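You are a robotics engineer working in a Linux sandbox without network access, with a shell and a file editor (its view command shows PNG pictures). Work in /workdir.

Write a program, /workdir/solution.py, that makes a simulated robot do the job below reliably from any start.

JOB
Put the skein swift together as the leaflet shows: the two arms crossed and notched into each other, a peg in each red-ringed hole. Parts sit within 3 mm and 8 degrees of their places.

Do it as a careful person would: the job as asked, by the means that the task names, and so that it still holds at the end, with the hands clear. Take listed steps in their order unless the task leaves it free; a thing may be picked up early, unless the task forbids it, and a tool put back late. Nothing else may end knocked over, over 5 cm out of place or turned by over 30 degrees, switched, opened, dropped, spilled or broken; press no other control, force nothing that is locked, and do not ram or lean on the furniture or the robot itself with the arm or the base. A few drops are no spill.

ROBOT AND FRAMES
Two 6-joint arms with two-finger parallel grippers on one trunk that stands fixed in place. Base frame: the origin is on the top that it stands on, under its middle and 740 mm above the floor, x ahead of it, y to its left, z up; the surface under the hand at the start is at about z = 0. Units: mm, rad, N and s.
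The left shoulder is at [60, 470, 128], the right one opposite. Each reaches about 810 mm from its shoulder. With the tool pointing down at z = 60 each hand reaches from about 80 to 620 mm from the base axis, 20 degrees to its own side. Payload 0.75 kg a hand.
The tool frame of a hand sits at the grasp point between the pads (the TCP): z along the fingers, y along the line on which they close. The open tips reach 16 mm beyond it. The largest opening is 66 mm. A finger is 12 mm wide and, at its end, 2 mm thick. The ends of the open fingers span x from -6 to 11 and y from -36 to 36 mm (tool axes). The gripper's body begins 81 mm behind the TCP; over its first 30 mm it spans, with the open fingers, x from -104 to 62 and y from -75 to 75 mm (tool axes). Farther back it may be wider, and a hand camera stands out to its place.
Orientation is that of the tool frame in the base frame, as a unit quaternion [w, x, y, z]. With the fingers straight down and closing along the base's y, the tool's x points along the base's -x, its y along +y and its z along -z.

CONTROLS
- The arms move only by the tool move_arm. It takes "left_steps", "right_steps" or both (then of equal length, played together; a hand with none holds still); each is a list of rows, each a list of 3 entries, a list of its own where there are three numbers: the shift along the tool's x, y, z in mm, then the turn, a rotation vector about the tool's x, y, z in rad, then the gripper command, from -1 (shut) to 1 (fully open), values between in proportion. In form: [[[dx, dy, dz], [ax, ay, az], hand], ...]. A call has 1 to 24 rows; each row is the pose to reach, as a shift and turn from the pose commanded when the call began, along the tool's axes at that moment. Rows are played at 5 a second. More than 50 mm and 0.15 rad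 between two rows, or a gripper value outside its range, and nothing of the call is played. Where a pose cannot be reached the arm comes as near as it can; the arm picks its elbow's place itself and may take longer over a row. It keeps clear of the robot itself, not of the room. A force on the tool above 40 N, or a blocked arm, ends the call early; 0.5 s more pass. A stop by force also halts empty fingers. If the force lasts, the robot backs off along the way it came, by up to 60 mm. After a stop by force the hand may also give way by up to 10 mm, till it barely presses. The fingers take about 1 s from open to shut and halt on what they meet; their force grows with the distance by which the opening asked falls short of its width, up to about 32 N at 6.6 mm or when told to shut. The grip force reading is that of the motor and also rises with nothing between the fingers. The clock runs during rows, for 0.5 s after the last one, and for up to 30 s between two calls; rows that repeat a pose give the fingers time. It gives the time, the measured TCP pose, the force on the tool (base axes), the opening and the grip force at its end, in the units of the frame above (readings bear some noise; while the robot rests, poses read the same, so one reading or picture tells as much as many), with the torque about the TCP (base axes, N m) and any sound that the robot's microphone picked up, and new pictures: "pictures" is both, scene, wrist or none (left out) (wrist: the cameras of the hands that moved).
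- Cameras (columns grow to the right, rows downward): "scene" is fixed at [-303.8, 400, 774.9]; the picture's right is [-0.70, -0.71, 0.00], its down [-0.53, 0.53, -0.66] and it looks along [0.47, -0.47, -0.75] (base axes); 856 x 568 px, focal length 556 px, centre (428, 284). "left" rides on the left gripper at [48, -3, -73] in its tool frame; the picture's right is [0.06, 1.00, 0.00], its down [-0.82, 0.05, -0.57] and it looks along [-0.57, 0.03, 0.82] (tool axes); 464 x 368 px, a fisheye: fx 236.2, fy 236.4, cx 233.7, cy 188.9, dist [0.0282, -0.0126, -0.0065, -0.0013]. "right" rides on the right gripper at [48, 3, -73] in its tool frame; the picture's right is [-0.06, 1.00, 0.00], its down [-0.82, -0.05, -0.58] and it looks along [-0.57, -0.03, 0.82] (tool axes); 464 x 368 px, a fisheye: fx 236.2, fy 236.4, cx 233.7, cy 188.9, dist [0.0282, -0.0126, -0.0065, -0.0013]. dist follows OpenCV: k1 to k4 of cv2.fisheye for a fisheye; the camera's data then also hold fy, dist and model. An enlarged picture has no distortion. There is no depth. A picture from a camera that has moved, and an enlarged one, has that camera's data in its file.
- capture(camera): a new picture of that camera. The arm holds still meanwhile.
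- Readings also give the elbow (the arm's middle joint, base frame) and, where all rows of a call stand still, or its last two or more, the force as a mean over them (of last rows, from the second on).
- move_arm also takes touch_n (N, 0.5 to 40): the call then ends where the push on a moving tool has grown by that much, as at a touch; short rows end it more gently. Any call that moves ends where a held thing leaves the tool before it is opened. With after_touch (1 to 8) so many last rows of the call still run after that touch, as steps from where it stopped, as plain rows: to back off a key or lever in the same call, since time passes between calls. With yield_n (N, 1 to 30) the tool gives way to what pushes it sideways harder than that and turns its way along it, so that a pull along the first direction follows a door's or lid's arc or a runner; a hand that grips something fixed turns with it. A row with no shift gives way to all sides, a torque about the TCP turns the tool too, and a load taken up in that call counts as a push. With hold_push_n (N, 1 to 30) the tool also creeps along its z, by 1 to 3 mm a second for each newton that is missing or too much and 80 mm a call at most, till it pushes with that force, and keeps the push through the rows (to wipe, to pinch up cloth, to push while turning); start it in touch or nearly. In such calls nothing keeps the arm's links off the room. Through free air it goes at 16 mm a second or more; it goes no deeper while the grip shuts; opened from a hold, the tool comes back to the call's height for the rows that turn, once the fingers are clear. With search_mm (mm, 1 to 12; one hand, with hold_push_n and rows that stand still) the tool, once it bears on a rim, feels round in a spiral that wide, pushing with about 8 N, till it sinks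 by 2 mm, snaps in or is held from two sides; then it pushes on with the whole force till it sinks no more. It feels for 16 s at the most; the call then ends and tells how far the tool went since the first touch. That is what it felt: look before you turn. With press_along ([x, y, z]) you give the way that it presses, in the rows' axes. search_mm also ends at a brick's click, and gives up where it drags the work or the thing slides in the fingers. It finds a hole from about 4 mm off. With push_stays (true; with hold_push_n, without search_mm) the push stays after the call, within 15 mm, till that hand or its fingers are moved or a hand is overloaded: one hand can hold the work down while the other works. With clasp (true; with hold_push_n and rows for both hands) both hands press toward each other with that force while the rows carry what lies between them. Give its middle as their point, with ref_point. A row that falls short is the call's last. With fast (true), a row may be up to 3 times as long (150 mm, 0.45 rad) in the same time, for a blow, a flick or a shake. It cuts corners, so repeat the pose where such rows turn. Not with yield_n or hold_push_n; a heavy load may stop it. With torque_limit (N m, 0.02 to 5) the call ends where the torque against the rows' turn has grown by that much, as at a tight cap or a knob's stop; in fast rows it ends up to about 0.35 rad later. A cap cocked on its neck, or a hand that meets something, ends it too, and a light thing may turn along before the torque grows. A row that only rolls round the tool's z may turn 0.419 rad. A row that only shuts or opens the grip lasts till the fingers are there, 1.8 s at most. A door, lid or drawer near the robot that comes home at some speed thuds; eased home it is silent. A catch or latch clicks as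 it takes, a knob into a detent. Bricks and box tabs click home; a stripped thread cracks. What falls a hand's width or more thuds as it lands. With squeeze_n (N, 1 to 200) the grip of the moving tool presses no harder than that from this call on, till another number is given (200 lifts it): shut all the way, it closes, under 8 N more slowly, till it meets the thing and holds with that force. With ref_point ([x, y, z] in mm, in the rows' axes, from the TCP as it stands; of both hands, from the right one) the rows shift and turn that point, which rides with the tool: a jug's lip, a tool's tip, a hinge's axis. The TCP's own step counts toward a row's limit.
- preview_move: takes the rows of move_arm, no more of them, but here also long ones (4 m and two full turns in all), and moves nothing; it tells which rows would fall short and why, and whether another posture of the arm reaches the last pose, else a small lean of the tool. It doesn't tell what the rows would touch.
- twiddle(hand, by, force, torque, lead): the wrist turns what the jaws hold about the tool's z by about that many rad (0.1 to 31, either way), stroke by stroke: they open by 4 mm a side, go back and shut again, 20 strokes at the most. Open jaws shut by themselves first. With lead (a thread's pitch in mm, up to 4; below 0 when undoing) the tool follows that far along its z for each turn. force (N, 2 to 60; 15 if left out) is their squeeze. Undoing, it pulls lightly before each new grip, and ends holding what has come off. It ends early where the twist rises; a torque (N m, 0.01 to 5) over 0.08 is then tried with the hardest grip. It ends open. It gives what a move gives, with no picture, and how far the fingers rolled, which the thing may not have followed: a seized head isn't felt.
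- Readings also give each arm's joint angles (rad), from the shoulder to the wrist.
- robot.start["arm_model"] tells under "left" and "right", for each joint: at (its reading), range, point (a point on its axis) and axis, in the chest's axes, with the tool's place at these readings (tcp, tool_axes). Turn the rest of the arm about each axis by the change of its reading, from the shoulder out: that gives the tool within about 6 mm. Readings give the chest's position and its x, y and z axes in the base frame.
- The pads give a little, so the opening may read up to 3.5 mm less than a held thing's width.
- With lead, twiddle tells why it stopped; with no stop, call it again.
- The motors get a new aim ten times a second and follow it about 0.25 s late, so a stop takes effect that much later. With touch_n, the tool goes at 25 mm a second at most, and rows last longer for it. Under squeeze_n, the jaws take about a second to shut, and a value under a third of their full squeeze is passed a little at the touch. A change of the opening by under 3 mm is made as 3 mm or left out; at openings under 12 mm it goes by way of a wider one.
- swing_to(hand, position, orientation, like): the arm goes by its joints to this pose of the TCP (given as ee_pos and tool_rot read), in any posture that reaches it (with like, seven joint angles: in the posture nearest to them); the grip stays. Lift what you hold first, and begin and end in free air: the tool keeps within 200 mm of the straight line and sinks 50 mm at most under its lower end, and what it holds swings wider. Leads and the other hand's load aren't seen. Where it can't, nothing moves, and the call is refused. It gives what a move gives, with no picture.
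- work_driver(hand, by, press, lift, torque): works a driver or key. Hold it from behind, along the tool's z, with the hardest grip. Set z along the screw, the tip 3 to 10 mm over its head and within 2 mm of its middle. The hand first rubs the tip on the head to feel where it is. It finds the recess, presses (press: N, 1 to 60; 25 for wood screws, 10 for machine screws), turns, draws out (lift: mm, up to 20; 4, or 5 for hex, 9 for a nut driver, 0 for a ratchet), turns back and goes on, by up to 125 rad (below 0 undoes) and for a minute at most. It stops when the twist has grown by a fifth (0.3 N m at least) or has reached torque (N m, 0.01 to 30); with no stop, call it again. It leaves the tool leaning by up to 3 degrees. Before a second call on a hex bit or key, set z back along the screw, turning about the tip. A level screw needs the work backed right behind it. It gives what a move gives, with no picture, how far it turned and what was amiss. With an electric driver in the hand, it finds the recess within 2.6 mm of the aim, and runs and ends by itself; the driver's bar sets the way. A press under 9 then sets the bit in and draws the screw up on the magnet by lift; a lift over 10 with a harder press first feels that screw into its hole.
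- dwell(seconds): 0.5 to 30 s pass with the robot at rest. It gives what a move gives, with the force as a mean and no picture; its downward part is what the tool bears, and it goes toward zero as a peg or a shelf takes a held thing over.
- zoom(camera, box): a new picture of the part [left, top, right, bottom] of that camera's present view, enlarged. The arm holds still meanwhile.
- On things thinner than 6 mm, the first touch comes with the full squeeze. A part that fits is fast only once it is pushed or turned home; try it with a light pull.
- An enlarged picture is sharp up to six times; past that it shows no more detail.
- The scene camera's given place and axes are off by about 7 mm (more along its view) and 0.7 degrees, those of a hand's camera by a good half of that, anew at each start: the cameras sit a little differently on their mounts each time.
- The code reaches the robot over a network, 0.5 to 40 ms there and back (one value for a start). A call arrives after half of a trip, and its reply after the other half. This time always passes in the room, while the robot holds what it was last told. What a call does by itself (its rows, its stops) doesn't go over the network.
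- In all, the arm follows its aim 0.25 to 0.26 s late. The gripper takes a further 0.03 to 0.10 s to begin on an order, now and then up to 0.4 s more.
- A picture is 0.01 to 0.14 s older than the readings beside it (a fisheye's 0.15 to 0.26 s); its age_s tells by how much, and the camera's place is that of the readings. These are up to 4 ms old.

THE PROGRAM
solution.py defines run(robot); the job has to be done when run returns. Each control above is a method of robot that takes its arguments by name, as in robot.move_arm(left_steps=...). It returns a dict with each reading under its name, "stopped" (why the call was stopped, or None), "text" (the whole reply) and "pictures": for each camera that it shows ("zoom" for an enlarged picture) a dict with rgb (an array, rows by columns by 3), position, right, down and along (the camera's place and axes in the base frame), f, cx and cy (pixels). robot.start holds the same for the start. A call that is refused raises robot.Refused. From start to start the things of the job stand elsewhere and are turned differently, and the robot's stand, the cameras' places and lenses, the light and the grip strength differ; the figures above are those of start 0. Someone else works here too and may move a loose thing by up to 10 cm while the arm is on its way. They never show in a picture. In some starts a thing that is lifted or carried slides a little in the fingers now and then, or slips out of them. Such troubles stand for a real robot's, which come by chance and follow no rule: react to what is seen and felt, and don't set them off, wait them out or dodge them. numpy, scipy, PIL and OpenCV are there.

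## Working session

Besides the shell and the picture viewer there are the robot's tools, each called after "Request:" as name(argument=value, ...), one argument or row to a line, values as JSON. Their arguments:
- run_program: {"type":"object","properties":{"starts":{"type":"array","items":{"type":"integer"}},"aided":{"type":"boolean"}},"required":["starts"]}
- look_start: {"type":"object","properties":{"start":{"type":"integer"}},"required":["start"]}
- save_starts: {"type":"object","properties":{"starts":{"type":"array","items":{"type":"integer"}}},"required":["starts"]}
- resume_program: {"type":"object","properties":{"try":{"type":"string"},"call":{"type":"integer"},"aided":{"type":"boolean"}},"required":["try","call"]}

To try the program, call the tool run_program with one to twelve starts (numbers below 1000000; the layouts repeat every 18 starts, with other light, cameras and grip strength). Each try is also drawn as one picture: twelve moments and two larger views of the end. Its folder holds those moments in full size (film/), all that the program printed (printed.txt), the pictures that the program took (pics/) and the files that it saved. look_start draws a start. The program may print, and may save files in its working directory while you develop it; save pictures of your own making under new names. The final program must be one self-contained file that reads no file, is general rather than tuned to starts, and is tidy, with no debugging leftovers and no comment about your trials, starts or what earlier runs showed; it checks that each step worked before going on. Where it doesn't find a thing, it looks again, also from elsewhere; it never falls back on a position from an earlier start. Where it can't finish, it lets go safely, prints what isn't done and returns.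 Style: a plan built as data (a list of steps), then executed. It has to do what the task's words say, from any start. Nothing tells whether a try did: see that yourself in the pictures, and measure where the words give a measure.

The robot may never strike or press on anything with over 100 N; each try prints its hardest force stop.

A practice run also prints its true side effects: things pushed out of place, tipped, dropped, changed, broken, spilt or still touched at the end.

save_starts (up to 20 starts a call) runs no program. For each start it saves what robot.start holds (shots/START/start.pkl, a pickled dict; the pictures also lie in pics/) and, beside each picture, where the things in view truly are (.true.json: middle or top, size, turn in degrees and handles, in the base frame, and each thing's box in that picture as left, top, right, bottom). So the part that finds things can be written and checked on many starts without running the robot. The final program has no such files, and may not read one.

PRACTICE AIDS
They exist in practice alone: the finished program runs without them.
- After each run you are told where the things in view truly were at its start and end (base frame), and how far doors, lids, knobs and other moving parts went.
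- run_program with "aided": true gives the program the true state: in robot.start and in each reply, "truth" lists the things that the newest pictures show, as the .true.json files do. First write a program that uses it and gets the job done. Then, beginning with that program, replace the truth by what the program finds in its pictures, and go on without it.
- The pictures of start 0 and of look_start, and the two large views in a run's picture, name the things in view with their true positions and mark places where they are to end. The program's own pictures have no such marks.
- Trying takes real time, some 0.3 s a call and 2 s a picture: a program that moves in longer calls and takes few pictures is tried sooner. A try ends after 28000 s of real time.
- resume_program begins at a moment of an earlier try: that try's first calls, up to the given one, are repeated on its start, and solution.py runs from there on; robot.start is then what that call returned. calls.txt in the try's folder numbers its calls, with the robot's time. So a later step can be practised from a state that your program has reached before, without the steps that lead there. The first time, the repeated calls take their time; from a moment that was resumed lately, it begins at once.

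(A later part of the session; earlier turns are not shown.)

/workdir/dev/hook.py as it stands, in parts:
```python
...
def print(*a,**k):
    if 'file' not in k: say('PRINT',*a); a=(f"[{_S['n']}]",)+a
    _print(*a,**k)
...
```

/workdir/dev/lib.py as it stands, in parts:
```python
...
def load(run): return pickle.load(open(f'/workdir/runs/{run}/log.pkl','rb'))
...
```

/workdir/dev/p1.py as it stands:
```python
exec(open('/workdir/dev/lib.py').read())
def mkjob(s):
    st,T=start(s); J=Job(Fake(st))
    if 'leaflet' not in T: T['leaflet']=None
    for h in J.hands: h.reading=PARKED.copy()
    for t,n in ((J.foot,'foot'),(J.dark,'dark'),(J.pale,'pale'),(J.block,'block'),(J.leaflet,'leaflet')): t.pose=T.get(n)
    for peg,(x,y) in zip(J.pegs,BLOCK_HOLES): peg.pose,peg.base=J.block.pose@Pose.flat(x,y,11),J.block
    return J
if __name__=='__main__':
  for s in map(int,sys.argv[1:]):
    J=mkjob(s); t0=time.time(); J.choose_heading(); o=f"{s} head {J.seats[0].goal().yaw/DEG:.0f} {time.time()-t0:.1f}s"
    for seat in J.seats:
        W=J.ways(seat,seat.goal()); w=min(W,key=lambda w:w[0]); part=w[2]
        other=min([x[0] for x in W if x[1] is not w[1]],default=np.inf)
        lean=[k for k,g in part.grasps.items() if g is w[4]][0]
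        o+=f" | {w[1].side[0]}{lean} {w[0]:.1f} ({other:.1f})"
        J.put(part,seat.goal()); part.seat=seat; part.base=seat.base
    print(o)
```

```bash
cd /workdir && cat src/c_table.py
```

```text
# ---------------------------------------------------------------- what stands on the table

def solid(centre, half, radius=0.0, R=None):
    """A box with these half sizes, widened by radius across its z: with no width of its own, a cylinder."""
    return Pose(R, centre), np.array(half, float), radius


def pillar(x, y, radius, height):
    return solid((x, y, height / 2), (0, 0, height / 2), radius)


def rod(a, b, radius):
    return solid((a + b) / 2, (0, 0, np.linalg.norm(b - a) / 2), radius, swing(UP, unit(b - a)))


def distances(points, solids):
    """Signed distance of each point from each solid."""
    flat, columns = points.reshape(-1, 3).astype(np.float32), []
    for pose, half, radius in solids:
        x, y, z = np.abs((flat - pose.t.astype(np.float32)) @ pose.R.astype(np.float32)).T - half.astype(np.float32)[:, None]
        across = np.hypot(np.maximum(x, 0), np.maximum(y, 0)) + np.minimum(np.maximum(x, y), 0) - np.float32(radius)
        columns.append(np.hypot(np.maximum(across, 0), np.maximum(z, 0)) + np.minimum(np.maximum(across, z), 0))
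    return np.stack(columns, -1).reshape(*points.shape[:-1], -1)


def upright(pose, pivot=(0, 0, 0)):
    """The pose stood exactly level about one of its points, unless it clearly leans."""
    return pose.turned(swing(pose.axis, UP), pose(pivot)) if angle_between(pose.axis, UP) < 7 * DEG else pose


def tool_down(yaw, lean):
    """Tool rotation with the fingers leaning from straight down toward yaw, and the camera on the opposite side."""
    return about(2, yaw) @ about(1, -np.asarray(lean, float)) @ np.diag([-1.0, 1, -1])


def grasp(lean, pad, point):
    """The tool's pose in a part's frame that puts a spot between the pads on a point of the part."""
    R = tool_down(0.0, lean * DEG)
    return Pose(R, point - R @ pad)


class Thing:
    """A loose thing: pose is where it was last seen (None if unknown), base the thing that it sits on (None: the table)."""
    turns, wobble, least_score, tilt_error = np.zeros(1), np.zeros(1), 0.9, None
    looks = solids = shape = None

    def __init__(self, name):
        self.name, self.pose, self.base, self.seat, self.anchor = name, None, None, None, None

    def extent(self, margin):
        """Corners of a box round the thing, for aiming a camera."""
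        return self.pose(np.vstack([pose(grid(both(1), both(1), both(1)) * (half + (radius + margin, radius + margin, 0)))
                                    for pose, half, radius in self.solids]))

    def could_be(self, view, pose, others):
        return True


class Foot(Thing):
    shape, looks, least_score, tilt_error, top = FOOT, FOOT_LOOKS, 0.7, (0.6, 0.6), PIN_TOP
    solids = [pillar(0, 0, FOOT_RADIUS, 16), pillar(0, 0, 19, SEAT_HEIGHT), pillar(0, 0, 4, PIN_TOP)]


class Block(Thing):
    shape, looks, least_score, tilt_error = BLOCK, BLOCK_LOOKS, 1.0, (2.0, 2.0)
    turns, wobble = np.arange(0, 180, 10) * DEG, np.array([-10, -5, 0, 5, 10, 80, 85, 90, 95, 100]) * DEG
    solids = [solid((0, 0, BLOCK_HEIGHT / 2), (55, 60, BLOCK_HEIGHT / 2))]


class Leaflet(Thing):
    shape, looks, least_score = LEAFLET, LEAFLET_LOOKS, 0.65
    turns, wobble = np.arange(0, 360, 6) * DEG, np.array([-4, 0, 4]) * DEG
    solids = [solid(LEAFLET.face((0, 0, 150)), (222, 12, 160), R=LEAFLET.face.R), solid((0, 45, 85), (130, 55, 85))]


class Arm(Thing):
    """A bar of the swift. It is held beside its notch, so that the camera looks down on its middle hole."""
    looks, least_score, tilt_error, top = ARM_LOOKS, 0.8, (0.6, 4.0), ARM_HEIGHT
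    turns, wobble = np.arange(0, 180, 3) * DEG, np.arange(-9, 10, 3) * DEG
    solids = [solid((0, 0, ARM_HEIGHT / 2), (ARM_LENGTH / 2, ARM_WIDTH / 2, ARM_HEIGHT / 2))]
    balls = np.array([(x, y, 10, 11.5) for x in np.linspace(-152, 152, 19) for y in (-6, 6)])
    spins = Pose.flat(0, 0, 0, [0, np.pi])
    grasps = {lean: grasp(lean, (3.5, 0, 9), (30, 0, 12.5)) for lean in (-25, -12, 0, 12, 25)}
    swings = np.arange(-12, 13, 3) * DEG
    pivot, opening, widths, clear_of_tips, lift = (0, 0, ARM_HEIGHT), 48.0, (25, 33), 24.0, 40.0
    close_up, seat_view = grid([-75, 160], both(25), [ARM_HEIGHT]), grid([0], both(130), [ARM_HEIGHT])

    def __init__(self, name, tone):
        super().__init__(name)
        self.shape, self.tone = ARMS[tone], tone

    def could_be(self, view, pose, others):
        """Its rings have to be red, and its wood of the right tone: the dark one is reddish even where it glares."""
        _, redness, _ = colours_at(view, pose(ARM_LOOKS[0][2]), others)
        _, a, b = colours_at(view, pose(ARM_LOOKS[2][2]), others)
        dark = 2 * np.sum(a > 0.45 * b - 2.5) > len(a)
        return 2 * np.sum(redness > 24) >= len(redness) and dark == (self.tone == "dark")


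class Peg(Thing):
    """A peg. It is held by its knob with a leaning hand, so that the camera sees its tenon."""
    shape, looks, least_score = PEG, LYING_PEG_LOOKS, 0.8
    turns = np.arange(0, 360, 10) * DEG
    solids = [pillar(0, 0, 10.9, PEG_LENGTH)]
    balls = np.array([(0, 0, 4, 4.5)] + [(0, 0, z, 10.5) for z in (20, 38, 56, 75)])
    spins = Pose.flat(0, 0, 0, np.arange(0, 360, 15) * DEG)
    grasps = {lean: grasp(lean, (3.5, 0, -1), (0, 0, 77)) for lean in (22, 31, 40)}
    swings = np.arange(-30, 31, 2.5) * DEG
    pivot, opening, widths, clear_of_tips, lift = (0, 0, 77), 42.0, (12, 24), 28.0, 35.0
    close_up, seat_view = grid(both(22), both(22), [-5, PEG_LENGTH]), grid(both(45), both(45), [TENON])


class Table:
    """The robot's picture of the table: what stands where, and how its arms get past it."""

    def __init__(self, robot):
        self.robot = robot
        self.hands = [Hand(robot, "left"), Hand(robot, "right")]
        self.foot, self.block, self.leaflet = Foot("foot"), Block("peg block"), Leaflet("leaflet")
        self.dark, self.pale = Arm("dark arm", "dark"), Arm("pale arm", "pale")
        self.pegs = [Peg(f"peg {i + 1}") for i in range(4)]
        self.things = [self.foot, self.dark, self.pale, self.block, self.leaflet] + self.pegs
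        self.fixtures = [pillar(0, 0, 54, 110), rod(np.array([0.0, 0, 80]), np.array([-230.0, 0, 780]), 36)]
        for hand in self.hands:
            x, y, _ = hand.shoulder
            self.fixtures += [pillar(x, y, 105, 22), solid((x - 120, y, 32), (85, 55, 32))]
        self.chance = np.random.default_rng(0)

    def put(self, thing, pose):
        """Note a thing's pose; what sits on it goes along."""
        for rider in self.things:
            if rider.base is thing and rider.pose is not None and thing.pose is not None:
                self.put(rider, pose @ thing.pose.inv() @ rider.pose)
        thing.pose = pose
        for hand in self.hands:
            if hand.load is thing:
                hand.hold = hand.tool.inv() @ pose

    def placed(self):
        """All things with a known pose; a held one is where its hand has it now."""
        for hand in self.hands:
            if hand.load:
                hand.load.pose = hand.tool @ hand.hold
        return [thing for thing in self.things if thing.pose is not None]

    # -- keeping clear

    def obstacles(self, hand, without=None):
        """(owner, solid) of everything that this hand could run into; the other arm makes way unless it holds a part."""
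        found = [("table", solid((0, 0, -50), (3e3, 3e3, 50))), (hand, pillar(*hand.shoulder[:2], 62, 190))]
        found += [("fixture", fixture) for fixture in self.fixtures]
        for other in self.hands:
            if other is not hand:
                _, fore, tool = other.links(other.q if other.load else PARKED)
                found += [(other, part) for part in (pillar(*other.shoulder[:2], 62, 190), rod(other.shoulder, fore.t, 50),
                                                     rod(fore.t, tool(-HAND_LENGTH * UP), 55), rod(tool(-240 * UP), tool(20 * UP), 115))]
        return found + [(thing, (thing.pose @ pose, half, radius)) for thing in self.placed() if thing is not without
                        for pose, half, radius in thing.solids]

    def clearance(self, hand, q, opening, load=None, hold=None, touching=()):
        """How far the arm and its load are from anything, in each posture; fingers and load may be at the touching things."""
        centres, radii = hand.balls(q, opening)
        tips = len(radii) - 2 * len(FINGER_BALLS)
        if load:
            centres = np.concatenate([centres, (hand.forward(q) @ hold)(load.balls[:, :3])], -2)
            radii = np.r_[radii, load.balls[:, 3]]
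        owners, solids = zip(*self.obstacles(hand, load))
        gaps = distances(centres, solids) - radii[:, None].astype(np.float32)
        gaps[..., :len(UPPER_BALLS), owners.index(hand)] = np.inf
        gaps[..., tips:, [i for i, owner in enumerate(owners) if owner in touching]] = np.inf
        return gaps.min((-1, -2))

    def strain(self, hand, tools, opening, load=None, hold=None, touching=(), room=25.0):
        """How awkward each tool pose is for this hand; infinite if it cannot be had."""
        q = hand.inverse(tools)
        wrist = tools.t - HAND_LENGTH * tools.axis - hand.shoulder
        span, spare = np.linalg.norm(wrist, axis=-1), np.minimum(q - JOINT_LOW, JOINT_HIGH - q)
        possible = (span < 597) & (spare > 0).all(-1)
        gap = np.full(span.shape, -1.0)
        if possible.any():
            gap[possible] = self.clearance(hand, q[possible], opening, load, hold, touching)
        excess = [(span - 545) / 22, (span - 400) / 200, (170 - np.linalg.norm(wrist[..., :2], axis=-1)) / 40, (0.3 - spare.min(-1)) / 0.12,
                  3 * (1 - gap / room), np.abs(q[..., 3]) / 0.8, np.abs(q[..., WRIST_ROLL]) / 4]
        return np.where(gap > 1.5, sum(np.maximum(x, 0) ** 2 for x in excess), np.inf)

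    def route(self, hand, goal):
        """Postures to pass through on the way to goal, well clear of everything."""
        start, opening = hand.q, max(hand.width, 0)
        travel = np.linalg.norm(np.diff(hand.balls(np.linspace(start, goal, 9), opening)[0], axis=0), axis=-1).max(1).sum()
        share = np.linspace(0, 1, int(np.clip(travel / 22, 8, 36)))[:, None]

        def rate(vias):
            knots = np.concatenate([np.tile(start, (len(vias), 1, 1)), vias, np.tile(goal, (len(vias), 1, 1))], 1)
            q = knots[:, :-1, None] + share * np.diff(knots, axis=1)[:, :, None]
            gaps = self.clearance(hand, q, opening, hand.load, hand.hold)
            stride = np.linalg.norm(np.diff(knots, axis=1) * (500, 500, 350, 150, 200, 120), axis=-1)[..., None] / len(share)
            height = hand.forward(q).t[..., 2] / 300 if hand.load else 0
            least = gaps.min((1, 2))
            cost = (stride * (1 + height + (np.maximum(32 - gaps, 0) / 6) ** 2)).sum((1, 2))
            return cost + 300 * np.maximum(needed - least, 0), least

        needed = min(14.0, self.clearance(hand, np.array([start, goal]), opening, hand.load, hand.hold).min() - 1)
        straight = np.linspace(start, goal, 4)[None, 1:3]
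        if rate(straight)[1][0] >= (30 if needed == 14 else needed):
            return [goal]
        ends = np.array([start, goal])
        raised = np.array([(0, -up, -bend, 0, up + bend, 0) for up in (0, 0.15, 0.35, 0.6, 0.9) for bend in (0.2, 0, -0.3, -0.6)])
        vias = np.concatenate([straight + raised[:, None], ends + raised[:, None]])
        for spread in (0.3, 0.2, 0.15, 0.1, 0.05, 0.0):
            vias = np.clip(vias, JOINT_LOW, JOINT_HIGH)
            cost, least = rate(vias)
            best, gap = vias[np.argsort(cost)[:4]], least[cost.argmin()]
            vias = np.concatenate([best, np.repeat(best, 7, 0) + self.chance.normal(0, spread, (28, 2, 6)) * (0.6, 0.6, 1, 1, 1, 1.5)])
        if gap < min(needed, 5):
            raise Trouble(f"there is no free way for the {hand.side} arm")
        return [*best[0], goal]

    def travel(self, hand, q):
        for posture in self.route(hand, q):
            hand.move(posture, 20.0 if hand.load else 30.0)

    def park(self, hand):
        if np.abs(hand.q - PARKED).max() > 0.15:
            self.travel(hand, PARKED)

    def take_turn(self, hand):
        """Get the other arm out of this one's way."""
        for other in self.hands:
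            if other is not hand and not other.load:
                self.park(other)

    def go_and_face(self, hand, point, distance, unlike=()):
        """Bring the hand's camera to look at a point from some distance, turned otherwise than the unlike tool poses."""
        yaws, leans = np.meshgrid(np.arange(0, 360, 20) * DEG, np.array([-25, -12, 0, 15, 30]) * DEG)
        R = tool_down(yaws.ravel(), leans.ravel())
        tools = Pose(R, point - R @ (hand.mount.t + distance * unit(np.array([-0.3, 0, 1]))))
        cost = self.strain(hand, tools, hand.width, hand.load, hand.hold, room=60.0)
        for earlier in unlike:
            cost += 6 * np.maximum(1.2 - np.linalg.norm(rotvec_of(R @ earlier.R.T), axis=1), 0)
        if np.isinf(cost.min()):
            return False
        self.travel(hand, hand.inverse(tools[cost.argmin()]))
        return True

    # -- seeing

    def scene(self, points=None):
        """A new picture of the scene camera, whole or enlarged round the given points."""
        if points is None:
            view = View(self.robot.capture(camera="scene")["pictures"]["scene"])
        else:
            box = View(self.robot.start["pictures"]["scene"]).box_round(points)
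            view = View(self.robot.zoom(camera="scene", box=box)["pictures"]["zoom"])
        view.hide_balls(np.linspace((0, 0, 30), (-230, 0, 780), 40), np.r_[48, 45, 40, np.full(37, 26)])
        for hand in self.hands:
            view.hide_balls(*hand.balls(hand.q, hand.width))
        return view

    def others(self, thing):
        return [(other.shape, other.pose) for other in self.placed() if other is not thing]

    def accept(self, thing, pose, hand):
        """Take a pose as seen; a thing that stands on the table also teaches the hand its joint offsets."""
        if hand is None:
            thing.anchor = np.r_[pose.t[:2], pose.R[:2, 0] if len(thing.turns) > 1 else (0, 0)]
        elif thing.tilt_error and thing.base is None:
            pose = hand.learn(thing.name, pose, thing.tilt_error, thing.anchor)
        self.put(thing, pose)

    def fit_near(self, view, thing, guess, slack):
        """The thing's fit within slack of a guessed pose, or None if it does not show there."""
        others = self.others(thing)
        fit = match(view, thing.shape, guess, slack, thing.wobble, others)
        good = fit.support > 0.62 and fit.count > 40 and abs(fit.pose.t[2] - guess.t[2]) < 28
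        return fit if good and thing.could_be(view, fit.pose, others) else None

    def spot(self, view, thing, slack, hand=None):
        """Find a thing in a picture within slack of where it is thought to be."""
        fit = self.fit_near(view, thing, upright(thing.pose), slack)
        if fit:
            self.accept(thing, fit.pose, hand)
        return bool(fit)

    def spot_load(self, view, hand):
        """Find how the hand's load lies between the fingers; it may have slid or swung there."""
        others, part = self.others(hand.load), hand.load
        fit = match(view, part.shape, part.pose, 12, part.swings, others, hand.tool @ Pose(about(0, np.pi / 2)))
        found = fit.support > 0.6 and fit.count > 40
        if found:
            self.put(part, fit.pose)
        return found

    def track(self, view, thing, give=(0.5, 0.5, 3), shift=4.0):
        """Follow a thing that has hardly moved since it was last seen."""
        others = self.others(thing)
        fit = refine([view], thing.shape, thing.pose, (12, 6, 3, 2), others, give, shift)
        found = fit.support > 0.55 and fit.count > 30
        if found:
            self.put(thing, fit.pose)
        return found

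    def search(self, view, thing, hand=None):
        """Look for a thing all over a picture."""
        places = likely_places(view, thing.looks, thing.turns, SEAT_HEIGHT if thing.seat else 0.0)
        fits = [(score, self.fit_near(view, thing, guess, 12)) for score, guess in places if score > thing.least_score]
        fits = [(score * fit.support, fit.pose) for score, fit in fits if fit]
        if fits:
            self.accept(thing, max(fits, key=lambda item: item[0])[1], hand)
        return bool(fits)
```

```bash
cd /workdir && cat src/d_steps.py; cat dev/hook.py; cat dev/build.sh
```

```text
# ---------------------------------------------------------------- the steps of the job

LOOKOUTS = [(65, 0.0), (45, 0.5), (80, 1.0), (20, 0.8)]
HOVER = 7.0


class Seat:
    """Where one of parts belongs: at place on base.

    Coming down, the part's point mate meets the base entry mm above that; from stand_off the camera sees both.
    """

    def __init__(self, parts, base, place, mate, entry, stand_off, keyed=False):
        self.parts, self.base, self.place, self.mate = parts, base, place, np.array(mate, float)
        self.entry, self.stand_off, self.keyed = entry, np.array(stand_off, float), keyed

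    def goal(self):
        return upright(self.base.pose, (*self.place.t[:2], self.base.top)) @ self.place

    def miss(self, part):
        """Where the part's mating point is, counted from where it belongs."""
        return part.pose(self.mate) - self.goal()(self.mate)

    def fits(self, part):
        miss, goal = self.miss(part), self.goal()
        askew = abs(np.sin(part.pose.yaw - goal.yaw)) if self.keyed else 0
        return np.abs(miss).max() < 3.0 and angle_between(part.pose.axis, goal.axis) < 7 * DEG and askew < 0.1

    def filled(self):
        return any(part.seat is self for part in self.parts)


class Job(Table):
    """The actions that the plan is made of."""

    def __init__(self, robot):
        super().__init__(robot)
        self.seats = [Seat([self.dark], self.foot, Pose.flat(0, 0, SEAT_HEIGHT), (0, 0, 0), PIN_TOP - SEAT_HEIGHT, (0, 50, 18)),
                      Seat([self.pale], self.dark, Pose.flat(0, 0, 0, np.pi / 2), (0, 0, ARM_HEIGHT / 2),
                           PIN_TOP - SEAT_HEIGHT - ARM_HEIGHT / 2, (0, 45, 20), keyed=True)]
        self.seats += [Seat(self.pegs, arm, Pose.flat(x, 0, ARM_HEIGHT - TENON), (0, 0, 0), TENON, (-15, 32, 25))
                       for arm in (self.dark, self.pale) for x in both(RING_AT)]
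        self.surveyed = self.checked = False

    # -- finding things

    def lookout(self, hand, index):
        """Look down on the table from high up."""
        inward, far = LOOKOUTS[index]
        self.take_turn(hand)
        self.travel(hand, PARKED + (-hand.sign * inward * DEG, 0.3 * far, -0.35 * far, 0, 0, 0))

    def survey(self):
        """Find everything, and let each hand learn how it truly stands."""
        for hand in self.hands:
            q = hand.q
            while hand.forward(q).t[2] < 350:
                q[SHOULDER] -= 0.02
            hand.move(q)
            hand.move(PARKED)
        things = [self.foot, self.dark, self.pale, self.block, self.leaflet]
        view = self.scene(grid([-400, 700], both(480), [0, 250]))
        for thing in things:
            self.search(view, thing)
        for index, hand in itertools.product(range(len(LOOKOUTS)), self.hands):
            if index and all(thing.pose for thing in things):
                break
            self.lookout(hand, index)
            if index == 0:
                hand.find_mount()
            view = hand.look()
            for thing in things:
                if not (thing.pose and self.spot(view, thing, 45, hand)):
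                    self.search(view, thing, hand)
        missing = [thing.name for thing in things[:4] if not thing.pose]
        if missing:
            raise Trouble("not found: " + ", ".join(missing))
        for peg, (x, y) in zip(self.pegs, BLOCK_HOLES):
            peg.pose, peg.base = self.block.pose @ Pose.flat(x, y, BLOCK_HEIGHT - TENON), self.block
        for hand in self.hands[::-1]:
            self.take_turn(hand)
            taken = []
            for distance in (230, 190):
                if self.go_and_face(hand, self.foot.pose(35 * UP), distance, taken):
                    taken.append(hand.tool)
                    self.locate(hand, self.foot, 30)
        self.surveyed = True

    def locate(self, hand, thing, slack):
        """See a thing afresh from where the hand is; if it has gone from its place, seek it and start over."""
        view = hand.look(thing.extent(slack))
        if not self.spot(view, thing, slack, hand):
            self.seek(thing, hand)
            raise Trouble(f"the {thing.name} was not where it had been")
        return view

    def seek(self, thing, hand):
        if self.search(hand.look(), thing, hand) or self.search(self.scene(), thing):
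            return
        for index, other in itertools.product(range(len(LOOKOUTS)), self.hands):
            self.lookout(other, index)
            if self.search(other.look(), thing, other):
                return
        raise Trouble(f"the {thing.name} is nowhere to be seen")

    # -- choosing

    def picking_strain(self, hand, part, grip):
        """The strain of taking a part with a grip, for each of its spins."""
        tools = upright(part.pose, part.pivot) @ part.spins @ grip
        at, before = (self.strain(hand, poses, part.opening, touching=(part, part.base, "table"), room=15.0)
                      for poses in (tools, tools @ Pose(None, -60 * UP)))
        return at + 0.3 * before

    def seating_strain(self, hand, part, hold, seat, goals):
        """The strain of bringing a held part to each of the goals, in each of its spins."""
        poses = Pose(goals.R[..., None, :, :], goals.t[..., None, :]) @ part.spins
        touching = (seat.base, self.foot, self.dark, self.pale, "table")
        return sum(share * self.strain(hand, poses.shifted(UP * height) @ hold.inv(), part.opening, part, hold, touching)
                   for share, height in ((0.7, 0.0), (0.3, seat.entry + 25)))

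    def ways(self, seat, goals):
        """(strain for each goal, hand, part, spin, grip) of all ways to fill a seat."""
        ways = []
        for hand, part in itertools.product(self.hands, seat.parts):
            for grip in part.grasps.values() if part.pose and not part.seat else ():
                picking = self.picking_strain(hand, part, grip)
                if np.isfinite(picking.min()):
                    seating = self.seating_strain(hand, part, grip.inv(), seat, goals).min(-1)
                    ways.append((picking.min() + seating, hand, part, part.spins[picking.argmin()], grip))
        return ways

    def choose_heading(self):
        """Choose how the cross is to lie, so that it is clear of everything and all its holes are easy to reach."""
        headings = Pose.flat(*self.foot.pose.t, np.arange(0, 180, 7.5) * DEG)
        poses, total = {self.foot: headings}, 0
        for seat in self.seats:
            goals = poses[seat.parts[0]] = poses[seat.base] @ seat.place
            total += np.min([np.full(len(goals.t), 100.0)] + [way[0] for way in self.ways(seat, goals)], 0)
        self.seats[0].place = Pose.flat(0, 0, SEAT_HEIGHT, headings[total.argmin()].yaw - self.foot.pose.yaw)

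    # -- picking up

    def pick(self, seat):
        """Take a part for the seat with the hand and grip that suit best."""
        ways = self.ways(seat, seat.goal())
        strain, hand, part, spin, grip = min(ways, key=lambda way: way[0], default=[np.inf] * 5)
        if np.isinf(strain):
            raise Trouble(f"no hand can bring a part to the {seat.base.name}")
        self.take_turn(hand)
        self.put(part, part.pose @ spin)

        def tool(back):
            return upright(part.pose, part.pivot) @ grip @ Pose(None, -back * UP)

        hand.opening = part.opening
        self.travel(hand, hand.inverse(tool(70)))
        if part.base is self.block:
            view = self.locate(hand, self.block, 30)
            found = self.spot(view, part, 6)
        else:
            found = self.locate(hand, part, 30)
        for back in (part.clear_of_tips, 0, 0, 0):
            if not found:
                raise Trouble(f"the {part.name} was lost from sight")
            hand.settle(hand.inverse(tool(back)), 15.0)
            found = self.track(hand.look(part.pose(part.close_up)), part)
            if back == 0 and np.abs(tool(0).local(hand.tool.t) / (2.0, 1.0, 2.5)).max() < 1:
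                break
        hand.grip(0.0)
        if not part.widths[0] < hand.width < part.widths[1]:
            raise Trouble(f"the fingers did not close on the {part.name}")
        hand.load, hand.hold, part.base = part, hand.tool.inv() @ part.pose, None
        hand.move(hand.inverse(hand.tool.shifted(part.lift * UP)), 8.0)
        self.see_load(hand)
        return hand

    def see_load(self, hand):
        part = hand.load
        if not part.widths[0] < hand.width < part.widths[1]:
            raise Trouble(f"the {part.name} has left the fingers")
        view = hand.look((hand.tool @ hand.hold)(part.close_up))
        if not self.spot_load(view, hand):
            raise Trouble(f"the {part.name} cannot be made out in the fingers")

    # -- putting in place

    def fill(self, seat):
        """Fetch a part, put it in its seat, let go and see that it sits there."""
        self.checked = False
        if seat is self.seats[0] and not any(hand.load for hand in self.hands):
            self.choose_heading()
        hand = next((hand for hand in self.hands if hand.load), None) or self.pick(seat)
        part = hand.load
        strain = self.seating_strain(hand, part, hand.hold, seat, seat.goal())
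        if np.isinf(strain.min()):
            raise Trouble(f"the {part.name} cannot be brought to its place as it is held")
        spin = part.spins[strain.argmin()]

        def posture(offset):
            return hand.inverse(seat.goal() @ spin @ Pose(None, offset) @ hand.hold.inv())

        stand_offs = [seat.stand_off * (1, side, 1) + seat.entry * UP for side in (1, -1)]
        stand_off = min(stand_offs, key=lambda offset: self.strain(hand, hand.forward(posture(offset)[None]), 30, part, hand.hold)[0])
        self.travel(hand, posture(stand_off))
        self.see_load(hand)
        self.locate(hand, seat.base, 30)
        hand.move(posture((seat.entry + HOVER + 8) * UP), 12.0)
        for _ in range(4):
            self.watch(hand, seat)
            hand.move(posture((seat.entry + HOVER) * UP), 6.0)
            self.line_up(hand, seat, spin)
            if self.enter(hand, seat, spin) and self.lower(hand, seat, posture):
                break
            hand.move(hand.inverse(hand.tool.shifted((seat.entry + HOVER + 8 - seat.miss(part)[2]) * UP)), 6.0)
        else:
            raise Trouble(f"the {part.name} does not go in")
        hand.grip(part.opening)
        hand.load, part.base = None, seat.base
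        self.put(part, seat.goal() @ spin)
        hand.move(hand.inverse(hand.tool @ Pose(None, -35 * UP)), 8.0, may_touch=True)
        hand.move(hand.inverse(hand.tool @ Pose(None, -35 * UP)), 15.0)
        view = self.locate(hand, seat.base, 12)
        if not (self.spot(view, part, 8) and seat.fits(part)):
            raise Trouble(f"the {part.name} does not sit in its place")
        part.seat = seat

    def watch(self, hand, seat):
        """See the held part and its seat in one picture; returns how far it is from its place."""
        part, base = hand.load, seat.base
        self.placed()
        view = hand.look(np.vstack([part.pose(part.close_up), seat.goal()(part.seat_view)]))
        if not (self.track(view, part, (2, 2, 2)) and self.track(view, base)):
            raise Trouble(f"the {part.name} and the {base.name} cannot both be seen")
        return seat.miss(part)

    def onto_seat(self, hand, seat, spin):
        """The posture that has the part right at the mouth of its seat, changing only the shoulder and the fine joints."""
        joints, goal = [WAIST, WRIST_PITCH, SHOULDER] + [WRIST_ROLL] * seat.keyed, seat.goal() @ spin

        def error(angles):
            q[joints] = angles
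            pose = hand.forward(q) @ hand.hold
            return np.r_[pose(seat.mate) - goal(seat.mate) - (seat.entry - 1) * UP, [60 * wrap(pose.yaw - goal.yaw)] * seat.keyed]

        q = hand.q
        q[joints] = least_squares(error, q[joints], x_scale=0.01).x
        return q

    def line_up(self, hand, seat, spin):
        """Nudge the hovering part sideways until a turn of the shoulder alone would bring it down into its seat."""
        for _ in range(2):
            self.watch(hand, seat)
            for nudges in range(4):
                q = self.onto_seat(hand, seat, spin)
                q[SHOULDER] = hand.q[SHOULDER]
                if np.linalg.norm(((hand.forward(q) @ hand.hold)(seat.mate) - (hand.tool @ hand.hold)(seat.mate))[:2]) < 0.5:
                    break
                hand.move(q, 3.0)
            if nudges == 0:
                break

    def enter(self, hand, seat, spin):
        """Set the part on the mouth of its seat with a light push and stir it there until it sinks in."""
        q = hand.q
        reach = np.linalg.norm((hand.tool.t - hand.shoulder)[:2])
        q[SHOULDER] = self.onto_seat(hand, seat, spin)[SHOULDER] + 4.0 / reach
        hand.move(q, 3.0, may_touch=True)
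        for radius in (0.5, 1.2, 2.0, 3.0, 4.0, None):
            height = self.watch(hand, seat)[2] - seat.entry
            if height < -2.2 or radius is None:
                return height < -2.2
            hand.stir(self.onto_seat(hand, seat, spin), hand.hold(seat.mate), radius)

    def lower(self, hand, seat, posture):
        """Bring the part down in its seat, bit by bit; False if it gets stuck on the way."""
        self.placed()
        height, stalls = seat.miss(hand.load)[2], 0
        while height > 2.0 and stalls < 3:
            q = posture(max(height - 10, -2 - stalls) * UP)
            hand.move(q, 3.0, may_touch=True)
            if stalls:
                hand.stir(q, hand.hold(seat.mate), 1.0)
            before, height = height, self.watch(hand, seat)[2]
            stalls += height > before - 1.5
        return height <= 2.0

    # -- ending

    def finish(self):
        for hand in self.hands:
            self.park(hand)
        self.checked = True

    def recover(self):
        pass


class Step:
    def __init__(self, what, do, done, tries):
        self.what, self.do, self.done, self.tries = what, do, done, tries


def make_plan(job):
    names = ["put the dark arm on the foot's pin", "notch the pale arm into it"] + [f"put a peg in ringed hole {i + 1}" for i in range(4)]
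    return [Step("find the parts", job.survey, lambda: job.surveyed, 2),
            *[Step(name, partial(job.fill, seat), seat.filled, 2) for name, seat in zip(names, job.seats)],
            Step("take the hands away and check the swift", job.finish, lambda: job.checked, 3)]


def run(robot):
    job = Job(robot)
    plan = make_plan(job)
    while True:
        step = next((step for step in plan if not step.done()), None)
        if step is None or step.tries == 0:
            break
        step.tries -= 1
        try:
            step.do()
        except (Trouble, robot.Refused) as trouble:
            print(f"{step.what}: {trouble}")
            job.recover()
    undone = [step.what for step in plan if not step.done()]
    print("Not done: " + "; ".join(undone) if undone else "The swift is put together.")


# ======== dev hook
import pickle, time as _time, os, traceback
np.set_printoptions(precision=1,suppress=True,linewidth=170)
_S={'n':0,'fit':None,'pic':0,'log':[],'truth':None,'views':[]}
_out=open('debug.txt','w')
def say(*a):
    print(f"[{_S['n']}]",*a,file=_out,flush=True)
class Spy:
    def __init__(s,r): s.r=r; s.start=r.start; s.Refused=r.Refused
    def __getattr__(s,n):
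        def f(**k):
            r=getattr(s.r,n)(**k); _S['n']+=1; _S['log'].append((n,k,{a:b for a,b in r.items() if a not in ('pictures','arm_model')}))
            if r.get('truth'): _S['truth']=r['truth']
            if r.get('stopped'): say('STOPPED',r['stopped'])
            t=r.get('text','')
            for w in ('thud','click','sound','heard'):
                if w in t.lower(): say('SOUND',[l for l in t.splitlines() if w in l.lower()]); break
            return r
        return f
def _ps(p): return f"{p.t} yaw{p.yaw/DEG:.1f} ax{p.axis[:2]/DEG}"
_refine=refine
def refine(*a,**k):
    _S['fit']=_refine(*a,**k); return _S['fit']
def _mark(view,thing,pose,ok):
    if not hasattr(view,'im'):
        view.im=view.rgb[...,::-1].copy(); view.no=_S['n']
        cv2.drawContours(view.im,cv2.findContours(view.hidden,cv2.RETR_LIST,cv2.CHAIN_APPROX_SIMPLE)[0],-1,(255,0,255))
        cv2.putText(view.im,str(view.no),(4,16),0,0.6,(0,255,255),2)
    if pose is not None:
        for u,v in contour(view,thing.shape,pose,_S['job'].others(thing))[1]: cv2.circle(view.im,(int(u*16),int(v*16)),12,(255,255,0) if ok else (0,0,255),-1,cv2.LINE_AA,4)
    cv2.imwrite(f"o_{view.no:03d}.jpg",view.im,[1,88])
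def _wrap_see(name):
    old=getattr(Table,name)
    def f(self,view,thing,*a,**k):
        t=thing.load if name=='spot_load' else thing
        self.placed(); before=t.pose; _S['fit']=None; t0=_time.process_time()
        _S['views'].append((_S['n'],name,t.name,view.pose.R,view.pose.t,[(x.name,x.pose.R,x.pose.t) for x in self.placed()],[(h.reading,h.offsets,h.width,h.mount.R,h.mount.t) for h in self.hands]))
        ok=old(self,view,thing,*a,**k); fit=_S['fit']
        d='' if before is None or not ok else f"d{t.pose.t-before.t}"
        say(f"  {name} {t.name} {'ok' if ok else 'FAIL'}",'' if fit is None else f"s{fit.support:.2f} n{fit.count} e{fit.spread:.2f}",_ps(t.pose) if ok else '',d,f"{_time.process_time()-t0:.1f}s")
        _mark(view,t,t.pose if ok else fit and fit.pose,ok); return ok
    setattr(Table,name,f)
for _n in ('spot','track','search','spot_load'): _wrap_see(_n)
def _wrap(cls,name,show):
    old=getattr(cls,name)
    def f(self,*a,**k):
        t0=_time.process_time(); r=old(self,*a,**k); say(name,show(self,r,*a),f"{_time.process_time()-t0:.1f}s"); return r
    setattr(cls,name,f)
_wrap(Hand,'learn',lambda h,r,*a:f"{h.side} {h.offsets/DEG}")
_wrap(Hand,'find_mount',lambda h,r,*a:f"{h.side} {r} {(h.given_mount.inv()@h.mount).t}")
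_wrap(Hand,'grip',lambda h,r,*a:f"{h.side} {a} width {h.width}")
_wrap(Hand,'move',lambda h,r,q,*a:f"{h.side} tcp {h.tool.t} err {h.tool.t-h.forward(q).t} dq {(h.q-q)*1e3} F {_S['log'][-1][2][h.side+'_ft_force']} w {h.width}")
_wrap(Table,'route',lambda t,r,h,q:f"{h.side} {len(r)} -> {q}")
_wrap(Job,'watch',lambda j,r,h,s:f"MISS {r} yaw {wrap(2*(h.load.pose.yaw-s.goal().yaw))/2/DEG:.1f} tilt {h.load.pose.axis[:2]/DEG}")
_wrap(Job,'choose_heading',lambda j,r:f"{j.seats[0].goal().yaw/DEG:.0f}")
_wrap(Job,'lower',lambda j,r,*a:f"{r}")
_wrap(Job,'enter',lambda j,r,*a:f"{r}")
_wrap(Hand,'stir',lambda h,r,q,p,rad:f"{rad} tcp {h.tool.t} F {_S['log'][-1][2][h.side+'_ft_force']}")
_wrap(Job,'pick',lambda j,r,*a:f"{r.side} {r.load.name} hold {_ps(r.hold.inv())}")
def _enc(j,v):
    if isinstance(v,Pose): return ('P!',v.R,v.t)
    for tag,L in (('T!',j.things),('S!',j.seats),('H!',j.hands)):
        for i,x in enumerate(L):
            if v is x: return (tag,i)
    if isinstance(v,(list,tuple)): return type(v)(_enc(j,x) for x in v)
    if isinstance(v,dict): return {k:_enc(j,x) for k,x in v.items()}
    return v
def _dec(j,v):
    if isinstance(v,tuple) and v and isinstance(v[0],str) and v[0].endswith('!'):
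        return Pose(v[1],v[2]) if v[0]=='P!' else {'T!':j.things,'S!':j.seats,'H!':j.hands}[v[0]][v[1]]
    if isinstance(v,(list,tuple)): return type(v)(_dec(j,x) for x in v)
    if isinstance(v,dict): return {k:_dec(j,x) for k,x in v.items()}
    return v
_SKIP={'robot','lens','shape','hands','things','seats','pegs','foot','block','leaflet','dark','pale','fixtures','chance','parts','mate','entry','stand_off','keyed','name','tone','frame'}
def _key(r): return (r['time'],tuple(r['left_ee_pos']),tuple(r['right_ee_pos']))
def checkpoint(j):
    if not _S['log'] or 'time' not in _S['log'][-1][2]: return
    state=[{k:_enc(j,v) for k,v in o.__dict__.items() if k not in _SKIP} for o in [j]+j.hands+j.things+j.seats]
    _S.setdefault('cks',{})[_key(_S['log'][-1][2])]=(_S['n'],state); say('CHECKPOINT')
    pickle.dump((_S['start'],_S['cks']),open('ck.pkl','wb'))
_init=Job.__init__
def _i(self,robot):
    import glob
    _S['job']=self; _S['start']=robot.start; state=None
    if robot.start['time']>0:
        for f in sorted(glob.glob('/workdir/runs/*/ck.pkl'))[::-1]:
            st,cks=pickle.load(open(f,'rb'))
            if _key(robot.start) in cks: _S['n'],state=cks[_key(robot.start)]; _S['start']=robot.start=st; break
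        assert state,'no checkpoint'
    _init(self,robot)
    for o,d in zip([self]+self.hands+self.things+self.seats,state or []):
        for k,v in d.items(): setattr(o,k,_dec(self,v))
Job.__init__=_i
_travel=Table.travel
def _tr(self,hand,q):
    if self.surveyed: checkpoint(self)
    _travel(self,hand,q)
Table.travel=_tr
_print=print
def print(*a,**k):
    if 'file' not in k: say('PRINT',*a); a=(f"[{_S['n']}]",)+a
    _print(*a,**k)
_run=run
def run(robot):
    try: _run(Spy(robot))
    except Exception: print(traceback.format_exc()[-1500:])
    checkpoint(_S['job']); pickle.dump((_S['log'],_S['views']),open('log.pkl','wb')); print('robot time',[r['time'] for _,_,r in _S['log'] if 'time' in r][-1],'cpu',round(_time.process_time()))
#!/bin/bash
# usage: build.sh [extra files]  -> solution.py
cd /workdir; cat src/*.py "$@" > solution.py; python3 -m py_compile solution.py && wc -l solution.py
```

```bash
cd /workdir && cp -r src bak/src_1650 && ls runs | tail -20 && ls runs/014_4 | head -30 && cat dev/show.py dev/pics.py dev/lib.py && cat dev/s1.py
```

```text
010_start5
011_start0
012_start0
012_start9
013_start0
013_start1
013_start3
014_start10
014_start11
014_start12
014_start14
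014_start15
014_start16
014_start2
014_start4
014_start5
014_start6
014_start7
014_start8
015_start0
# usage: show.py run a b  -> debug lines for calls a..b
import sys,re
run,a,b=sys.argv[1],int(sys.argv[2]),int(sys.argv[3]); pat=sys.argv[4] if len(sys.argv)>4 else ''
for l in open(f'/workdir/runs/{run}/debug.txt'):
    m=re.match(r'\[(\d+)\]',l)
    if m and a<=int(m[1])<=b and re.search(pat,l) and 'CHECKPOINT' not in l: print(re.sub(r' +',' ',re.sub(r' [0-9.]+s$','',re.sub(r' dq \[.*?\]','',l.rstrip())))[:170])
# usage: pics.py cols run:n run:n ...
import sys,glob; sys.path.insert(0,'/workdir/dev'); from mont import mont
fs=[]
for a in sys.argv[2:]:
    r,n=a.split(':'); r=r.replace('_','_start') if 'start' not in r else r
    for k in n.split(','): fs.append(f'/workdir/runs/{r}/o_{int(k):03d}.jpg')
mont(fs,'/workdir/v/a.png',int(sys.argv[1]),440)
import glob,sys,time,pickle,json
for f in sorted(glob.glob('/workdir/src/*.py')): exec(compile(open(f).read(),f,'exec'))
_t=open('/workdir/dev/tools.py').read(); exec(_t[_t.index('np.set_printoptions'):])
class Fake:
    Refused=RuntimeError
    def __init__(s,st): s.start=st
    def capture(s,camera): return s.start
def load(run): return pickle.load(open(f'/workdir/runs/{run}/log.pkl','rb'))
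def zooms(log): return {t:r['pictures']['zoom'] for n,t,k,r in log if n=='zoom'}
def jr(h,r):
    q=np.array(r[h+'_joint angles'])[[0,1,3,4,5,6]]
    return q*np.array([-1,1,1,-1,1,-1]) if h=='left' else q
def lookviews(s):
    D=pickle.load(open(sorted(glob.glob(f'/workdir/runs/*_start{s}/views.pkl'))[-1],'rb')); V={}
    for k,p in D.items():
        V[k]=View(p)
        if 'hidden' in p: V[k].hidden=p['hidden']
    return V
exec(open('/workdir/dev/lib.py').read())
NAMES={'foot':'foot','dark arm':'dark','pale arm':'pale','peg block':'block'}
def data(run):
    st,cks=pickle.load(open(run+'/ck.pkl','rb')); s=int(run.split('start')[1]); _,T=start(s%18)
    n,state=min(cks.values(),key=lambda x:x[0]); H=[Hand(Fake(st),x) for x in ('left','right')]
    S=[(k,)+tuple(x) for k in (0,1) for x in state[1+k]['sightings']]
    now={t:d['pose'][2] for t,d in zip(['foot','dark','pale','block'],state[3:7])}
    return H,S,T,now,[state[1+k]['offsets'] for k in (0,1)]
def joint(H,S,a=1.5,b=0.012,sc=12.0,sy=1.0,sz=2.0):
    k=np.array([s[0] for s in S]); name=np.array([s[1] for s in S]); rd=np.array([s[2] for s in S]); seen=Pose(np.array([s[3] for s in S]),np.array([s[4] for s in S])); te=np.array([s[5] for s in S])
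    A={s[1]:s[7] for s in S if np.isfinite(s[7]).all()}; dist=np.linalg.norm(seen.t,axis=1); sig=a+b*dist
    same=(name[:,None]==name)/sig**2; same/=same.sum(1,keepdims=True)
    anch=np.array([A.get(n,np.full(4,np.nan)) for n in name]); cnt=(name[:,None]==name).sum(1)
    def poses(x):
        P=H[0].forward(rd+x[:12].reshape(2,6)[k])@seen
        return Pose(P.R,P.t+np.array([h.shoulder-H[0].shoulder for h in H])[k])
    def res(x):
        P=poses(x); xy=P.t[:,:2]; m=same@xy
        w=1/np.sqrt(cnt)[:,None]
        return np.r_[np.nan_to_num(np.c_[P.t[:,2]/(sz+0.004*dist),P.R[:,2,:2]/(te*DEG),(xy-m)/sig[:,None],w*(m-anch[:,:2]-x[12:]*1e3)/5.0,np.cross(P.R[:,:2,0],anch[:,2:])/(sy*DEG)]).ravel(),x[:12]/np.tile(OFFSET_SPREAD,2),x[12:]*1e3/sc]
    x=np.zeros(14)
    for loss in ('soft_l1','cauchy'): x=least_squares(res,x,loss=loss,f_scale=2.0,x_scale=0.01,max_nfev=20).x
    P=poses(x); m=same@P.t[:,:2]
    return x,{NAMES[n]:m[list(name).index(n)] for n in set(name)},P,k,name,dist
D=[(r,)+data(r) for r in [f[:-7] for f in sorted(glob.glob('runs/01[34]_start*/ck.pkl'))]]
def ev(show=False,**kw):
    E=[];E0=[];C=[]
    for r,H,S,T,now,off in D:
        x,m,P,k,name,dist=joint(H,S,**kw)
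        e={n:np.linalg.norm(m[n]-T[n].t[:2]) for n in m}; e0={n:np.linalg.norm(now[n][:2]-T[n].t[:2]) for n in m}
        close=(dist<200)&(name=='foot'); C+=list(np.linalg.norm(P.t[close,:2]-T['foot'].t[:2],axis=1))
        E+=list(e.values()); E0+=list(e0.values())
        if show: print(r[5:],'new',np.array([e.get(n,np.nan) for n in NAMES.values()]).round(0),'old',np.array([e0.get(n,np.nan) for n in NAMES.values()]).round(0),(x[:12]/DEG).round(1),(x[12:]*1e3).round(0))
    print(kw,'new rms %.1f max %.1f'%(np.sqrt(np.mean(np.square(E))),max(E)),'old rms %.1f max %.1f'%(np.sqrt(np.mean(np.square(E0))),max(E0)),'close %.1f'%np.sqrt(np.mean(np.square(C))))
if __name__=='__main__':
    ev(True)
    for kw in (dict(a=3),dict(b=0.03),dict(a=1,b=0.005),dict(sc=8),dict(sc=20),dict(sy=2),dict(sy=0.6),dict(sz=1)): ev(**kw)ls: cannot access 'runs/014_4': No such file or directory
```

View /workdir/start0/pics/000_scene.png

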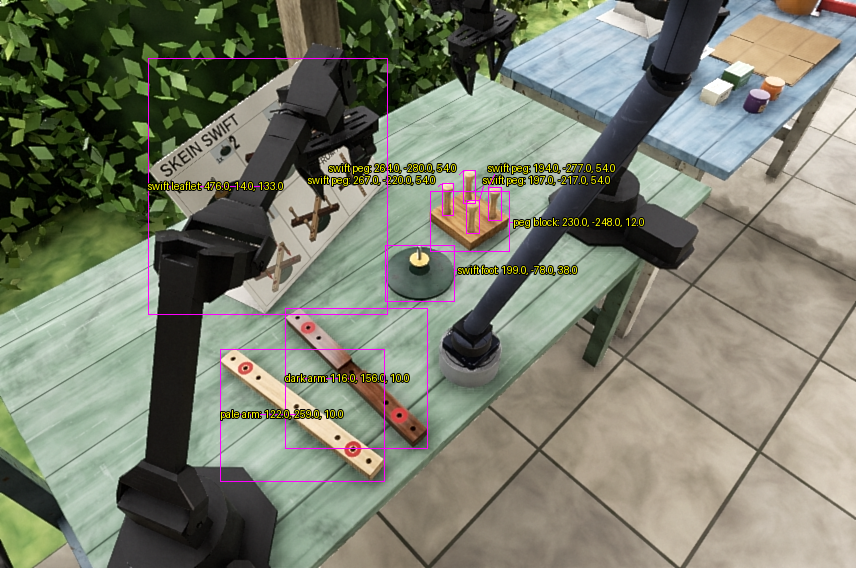

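```bash
cd /workdir && cat dev/s2.py; cat dev/p3.py; python3 - <<'E'
import pickle
log,_=pickle.load(open('runs/014_start6/log.pkl','rb'))
k=0
for i,(n,a,r) in enumerate(log):
    if 'out of reach' in r.get('text',''):
        print(i,n,r['stopped'],[x for x in r if not x.startswith(('left','right'))]); print(r['text'][:700]); k+=1
        if k>0: break
log,_=pickle.load(open('runs/014_start11/log.pkl','rb'))
for i,(n,a,r) in enumerate(log):
    if r.get('stopped'): print(i,n,r['stopped'],r['text'][:500])
E
grep -n "PRINT\|STOPPED\|SOUND" runs/014_start{2,16,11}/debug.txt | cut -c1-200
```

```text
exec(open('/workdir/dev/lib.py').read())
import re
N={'foot':'foot','dark arm':'dark','pale arm':'pale','peg block':'block','leaflet':'leaflet'}
for r in sorted(glob.glob('runs/01[34]_start*')):
    s=int(r.split('start')[1]); st,T=start(s%18); eye=np.array(st['pictures']['scene']['position']); P={}; Hs={}
    for l in open(r+'/debug.txt'):
        m=re.match(r'\[(\d+)\] +(search|spot) (.*?) ok .*?\[(.*?)\]',l)
        if m and int(m[1])<=5: P[N[m[3]]]=np.array(m[4].split(),float)
        elif m and int(m[1])<=12 and m[3] in N: Hs.setdefault(N[m[3]],[]).append(np.array(m[4].split(),float))
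    Q={n:eye+(p-eye)*(0-eye[2])/(p[2]-eye[2]) for n,p in P.items()}
    def e(D): return ' '.join('%3.0f'%np.linalg.norm((D[n]-D['foot']-T[n].t+T['foot'].t)[:2]) if n in D and n in T and 'foot' in D else '  -' for n in ('dark','pale','block','leaflet'))
    print(r[5:].ljust(12),'raw',e(P),' proj',e(Q),' abs foot %3.0f'%np.linalg.norm((Q['foot']-T['foot'].t)[:2]) if 'foot' in Q else '', 'hands',{n:[int(np.linalg.norm((p-T[n].t)[:2])) for p in v] for n,v in Hs.items() if n in('block','leaflet') and n in T})
__name__='x'; exec(open('/workdir/dev/p1.py').read())
np.set_printoptions(precision=0,linewidth=220)
for s in map(int,sys.argv[1:]):
    J=mkjob(s); H=np.arange(0,180,7.5); headings=Pose.flat(*J.foot.pose.t,H*DEG); poses={J.foot:headings}; print(s); print(' '.join(f"{x:4.0f}" for x in H))
    for seat in J.seats:
        goals=poses[seat.parts[0]]=poses[seat.base]@seat.place
        print(' '.join(f"{x:4.1f}" if x<99 else '   -' for x in np.min([np.full(len(H),100.)]+[w[0] for w in J.ways(seat,goals)],0)))
69 move_arm None ['stopped', 'text', 'time', 'chest position', 'chest axes']
time: 145.5
left_ee_pos: [335.1, 464.5, 355.6]
left_tool_rot: [-0.028, 0.014, 0.999, -0.008]
left_ft_force: [2.5, -0.4, -3.1]
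left_ft_torque: [0.06, -0.26, 0.06]
left_width: 65.9
left_grip_force: 0.1
left_joint angles: [0.007, -0.155, 0.0, 1.311, 0.019, 2.046, -0.012]
left_elbow: [72.0, 470.1, 434.0]
right_ee_pos: [53.9, -304.8, 36.2]
right_tool_rot: [-0.012, 0.989, 0.113, -0.095]
right_ft_force: [1.0, 1.4, 4.4]
right_ft_torque: [-0.26, 0.0, 0.12]
right_width: 47.8
right_grip_force: 0.0
right_joint angles: [1.381, -0.393, 0.0, 2.674, 0.237, 0.908, -2.142]
right_elbow: [49.1, -529.0, 428.0]
right hand out of reach, approached as far as the arm can: row 2 (row 2: the arm would meet the robot's
78 move_arm stopped in row 9 (left hand): the held thing left the tool; the commanded pose is now the measured one time: 142.8
left_ee_pos: [152.5, 305.0, 64.5]
left_tool_rot: [-0.114, 0.087, 0.99, 0.014]
left_ft_force: [-1.2, -0.1, 0.0]
left_ft_torque: [-0.04, -0.11, -0.02]
left_width: 0.0
left_grip_force: 24.4
left_joint angles: [0.904, -0.267, 0.0, 2.457, 0.162, 1.136, 0.648]
left_elbow: [46.0, 487.0, 432.9]
right_ee_pos: [338.9, -474.1, 355.9]
right_tool_rot: [-0.024, 0.01, 1.0, 0.0]
right_ft_force: [2.3, -0.4, 4.0]
right_ft_torque: [0.08, 0.32, 0.03]
right_width: 66.0
right_grip_force: 0.0
right_joint a
runs/014_start2/debug.txt:131:[74] PRINT notch the pale arm into it: the pale arm was lost from sight
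runs/014_start2/debug.txt:137:[77] PRINT notch the pale arm into it: the pale arm was not where it had been
runs/014_start2/debug.txt:138:[77] PRINT Not done: notch the pale arm into it; put a peg in ringed hole 1; put a peg in ringed hole 2; put a peg in ringed hole 3; put a peg in ringed hole 4; take the 
runs/014_start2/debug.txt:139:[77] PRINT robot time 148.7 cpu 23
runs/014_start16/debug.txt:63:[29] PRINT put the dark arm on the foot's pin: the dark arm was lost from sight
runs/014_start16/debug.txt:70:[32] PRINT put the dark arm on the foot's pin: the dark arm was not where it had been
runs/014_start16/debug.txt:71:[32] PRINT Not done: put the dark arm on the foot's pin; notch the pale arm into it; put a peg in ringed hole 1; put a peg in ringed hole 2; put a peg in ringed hole 3; p
runs/014_start16/debug.txt:72:[32] PRINT robot time 73.9 cpu 17
runs/014_start11/debug.txt:135:[79] STOPPED stopped in row 9 (left hand): the held thing left the tool; the commanded pose is now the measured one
runs/014_start11/debug.txt:136:[79] PRINT notch the pale arm into it: the left arm was stopped: stopped in row 9 (left hand): the held thing left the tool; the commanded pose is now the measured one
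runs/014_start11/debug.txt:142:[82] PRINT notch the pale arm into it: the pale arm has left the fingers
runs/014_start11/debug.txt:143:[82] PRINT Not done: notch the pale arm into it; put a peg in ringed hole 1; put a peg in ringed hole 2; put a peg in ringed hole 3; put a peg in ringed hole 4; take the
runs/014_start11/debug.txt:145:[82] PRINT robot time 153.2 cpu 19
```

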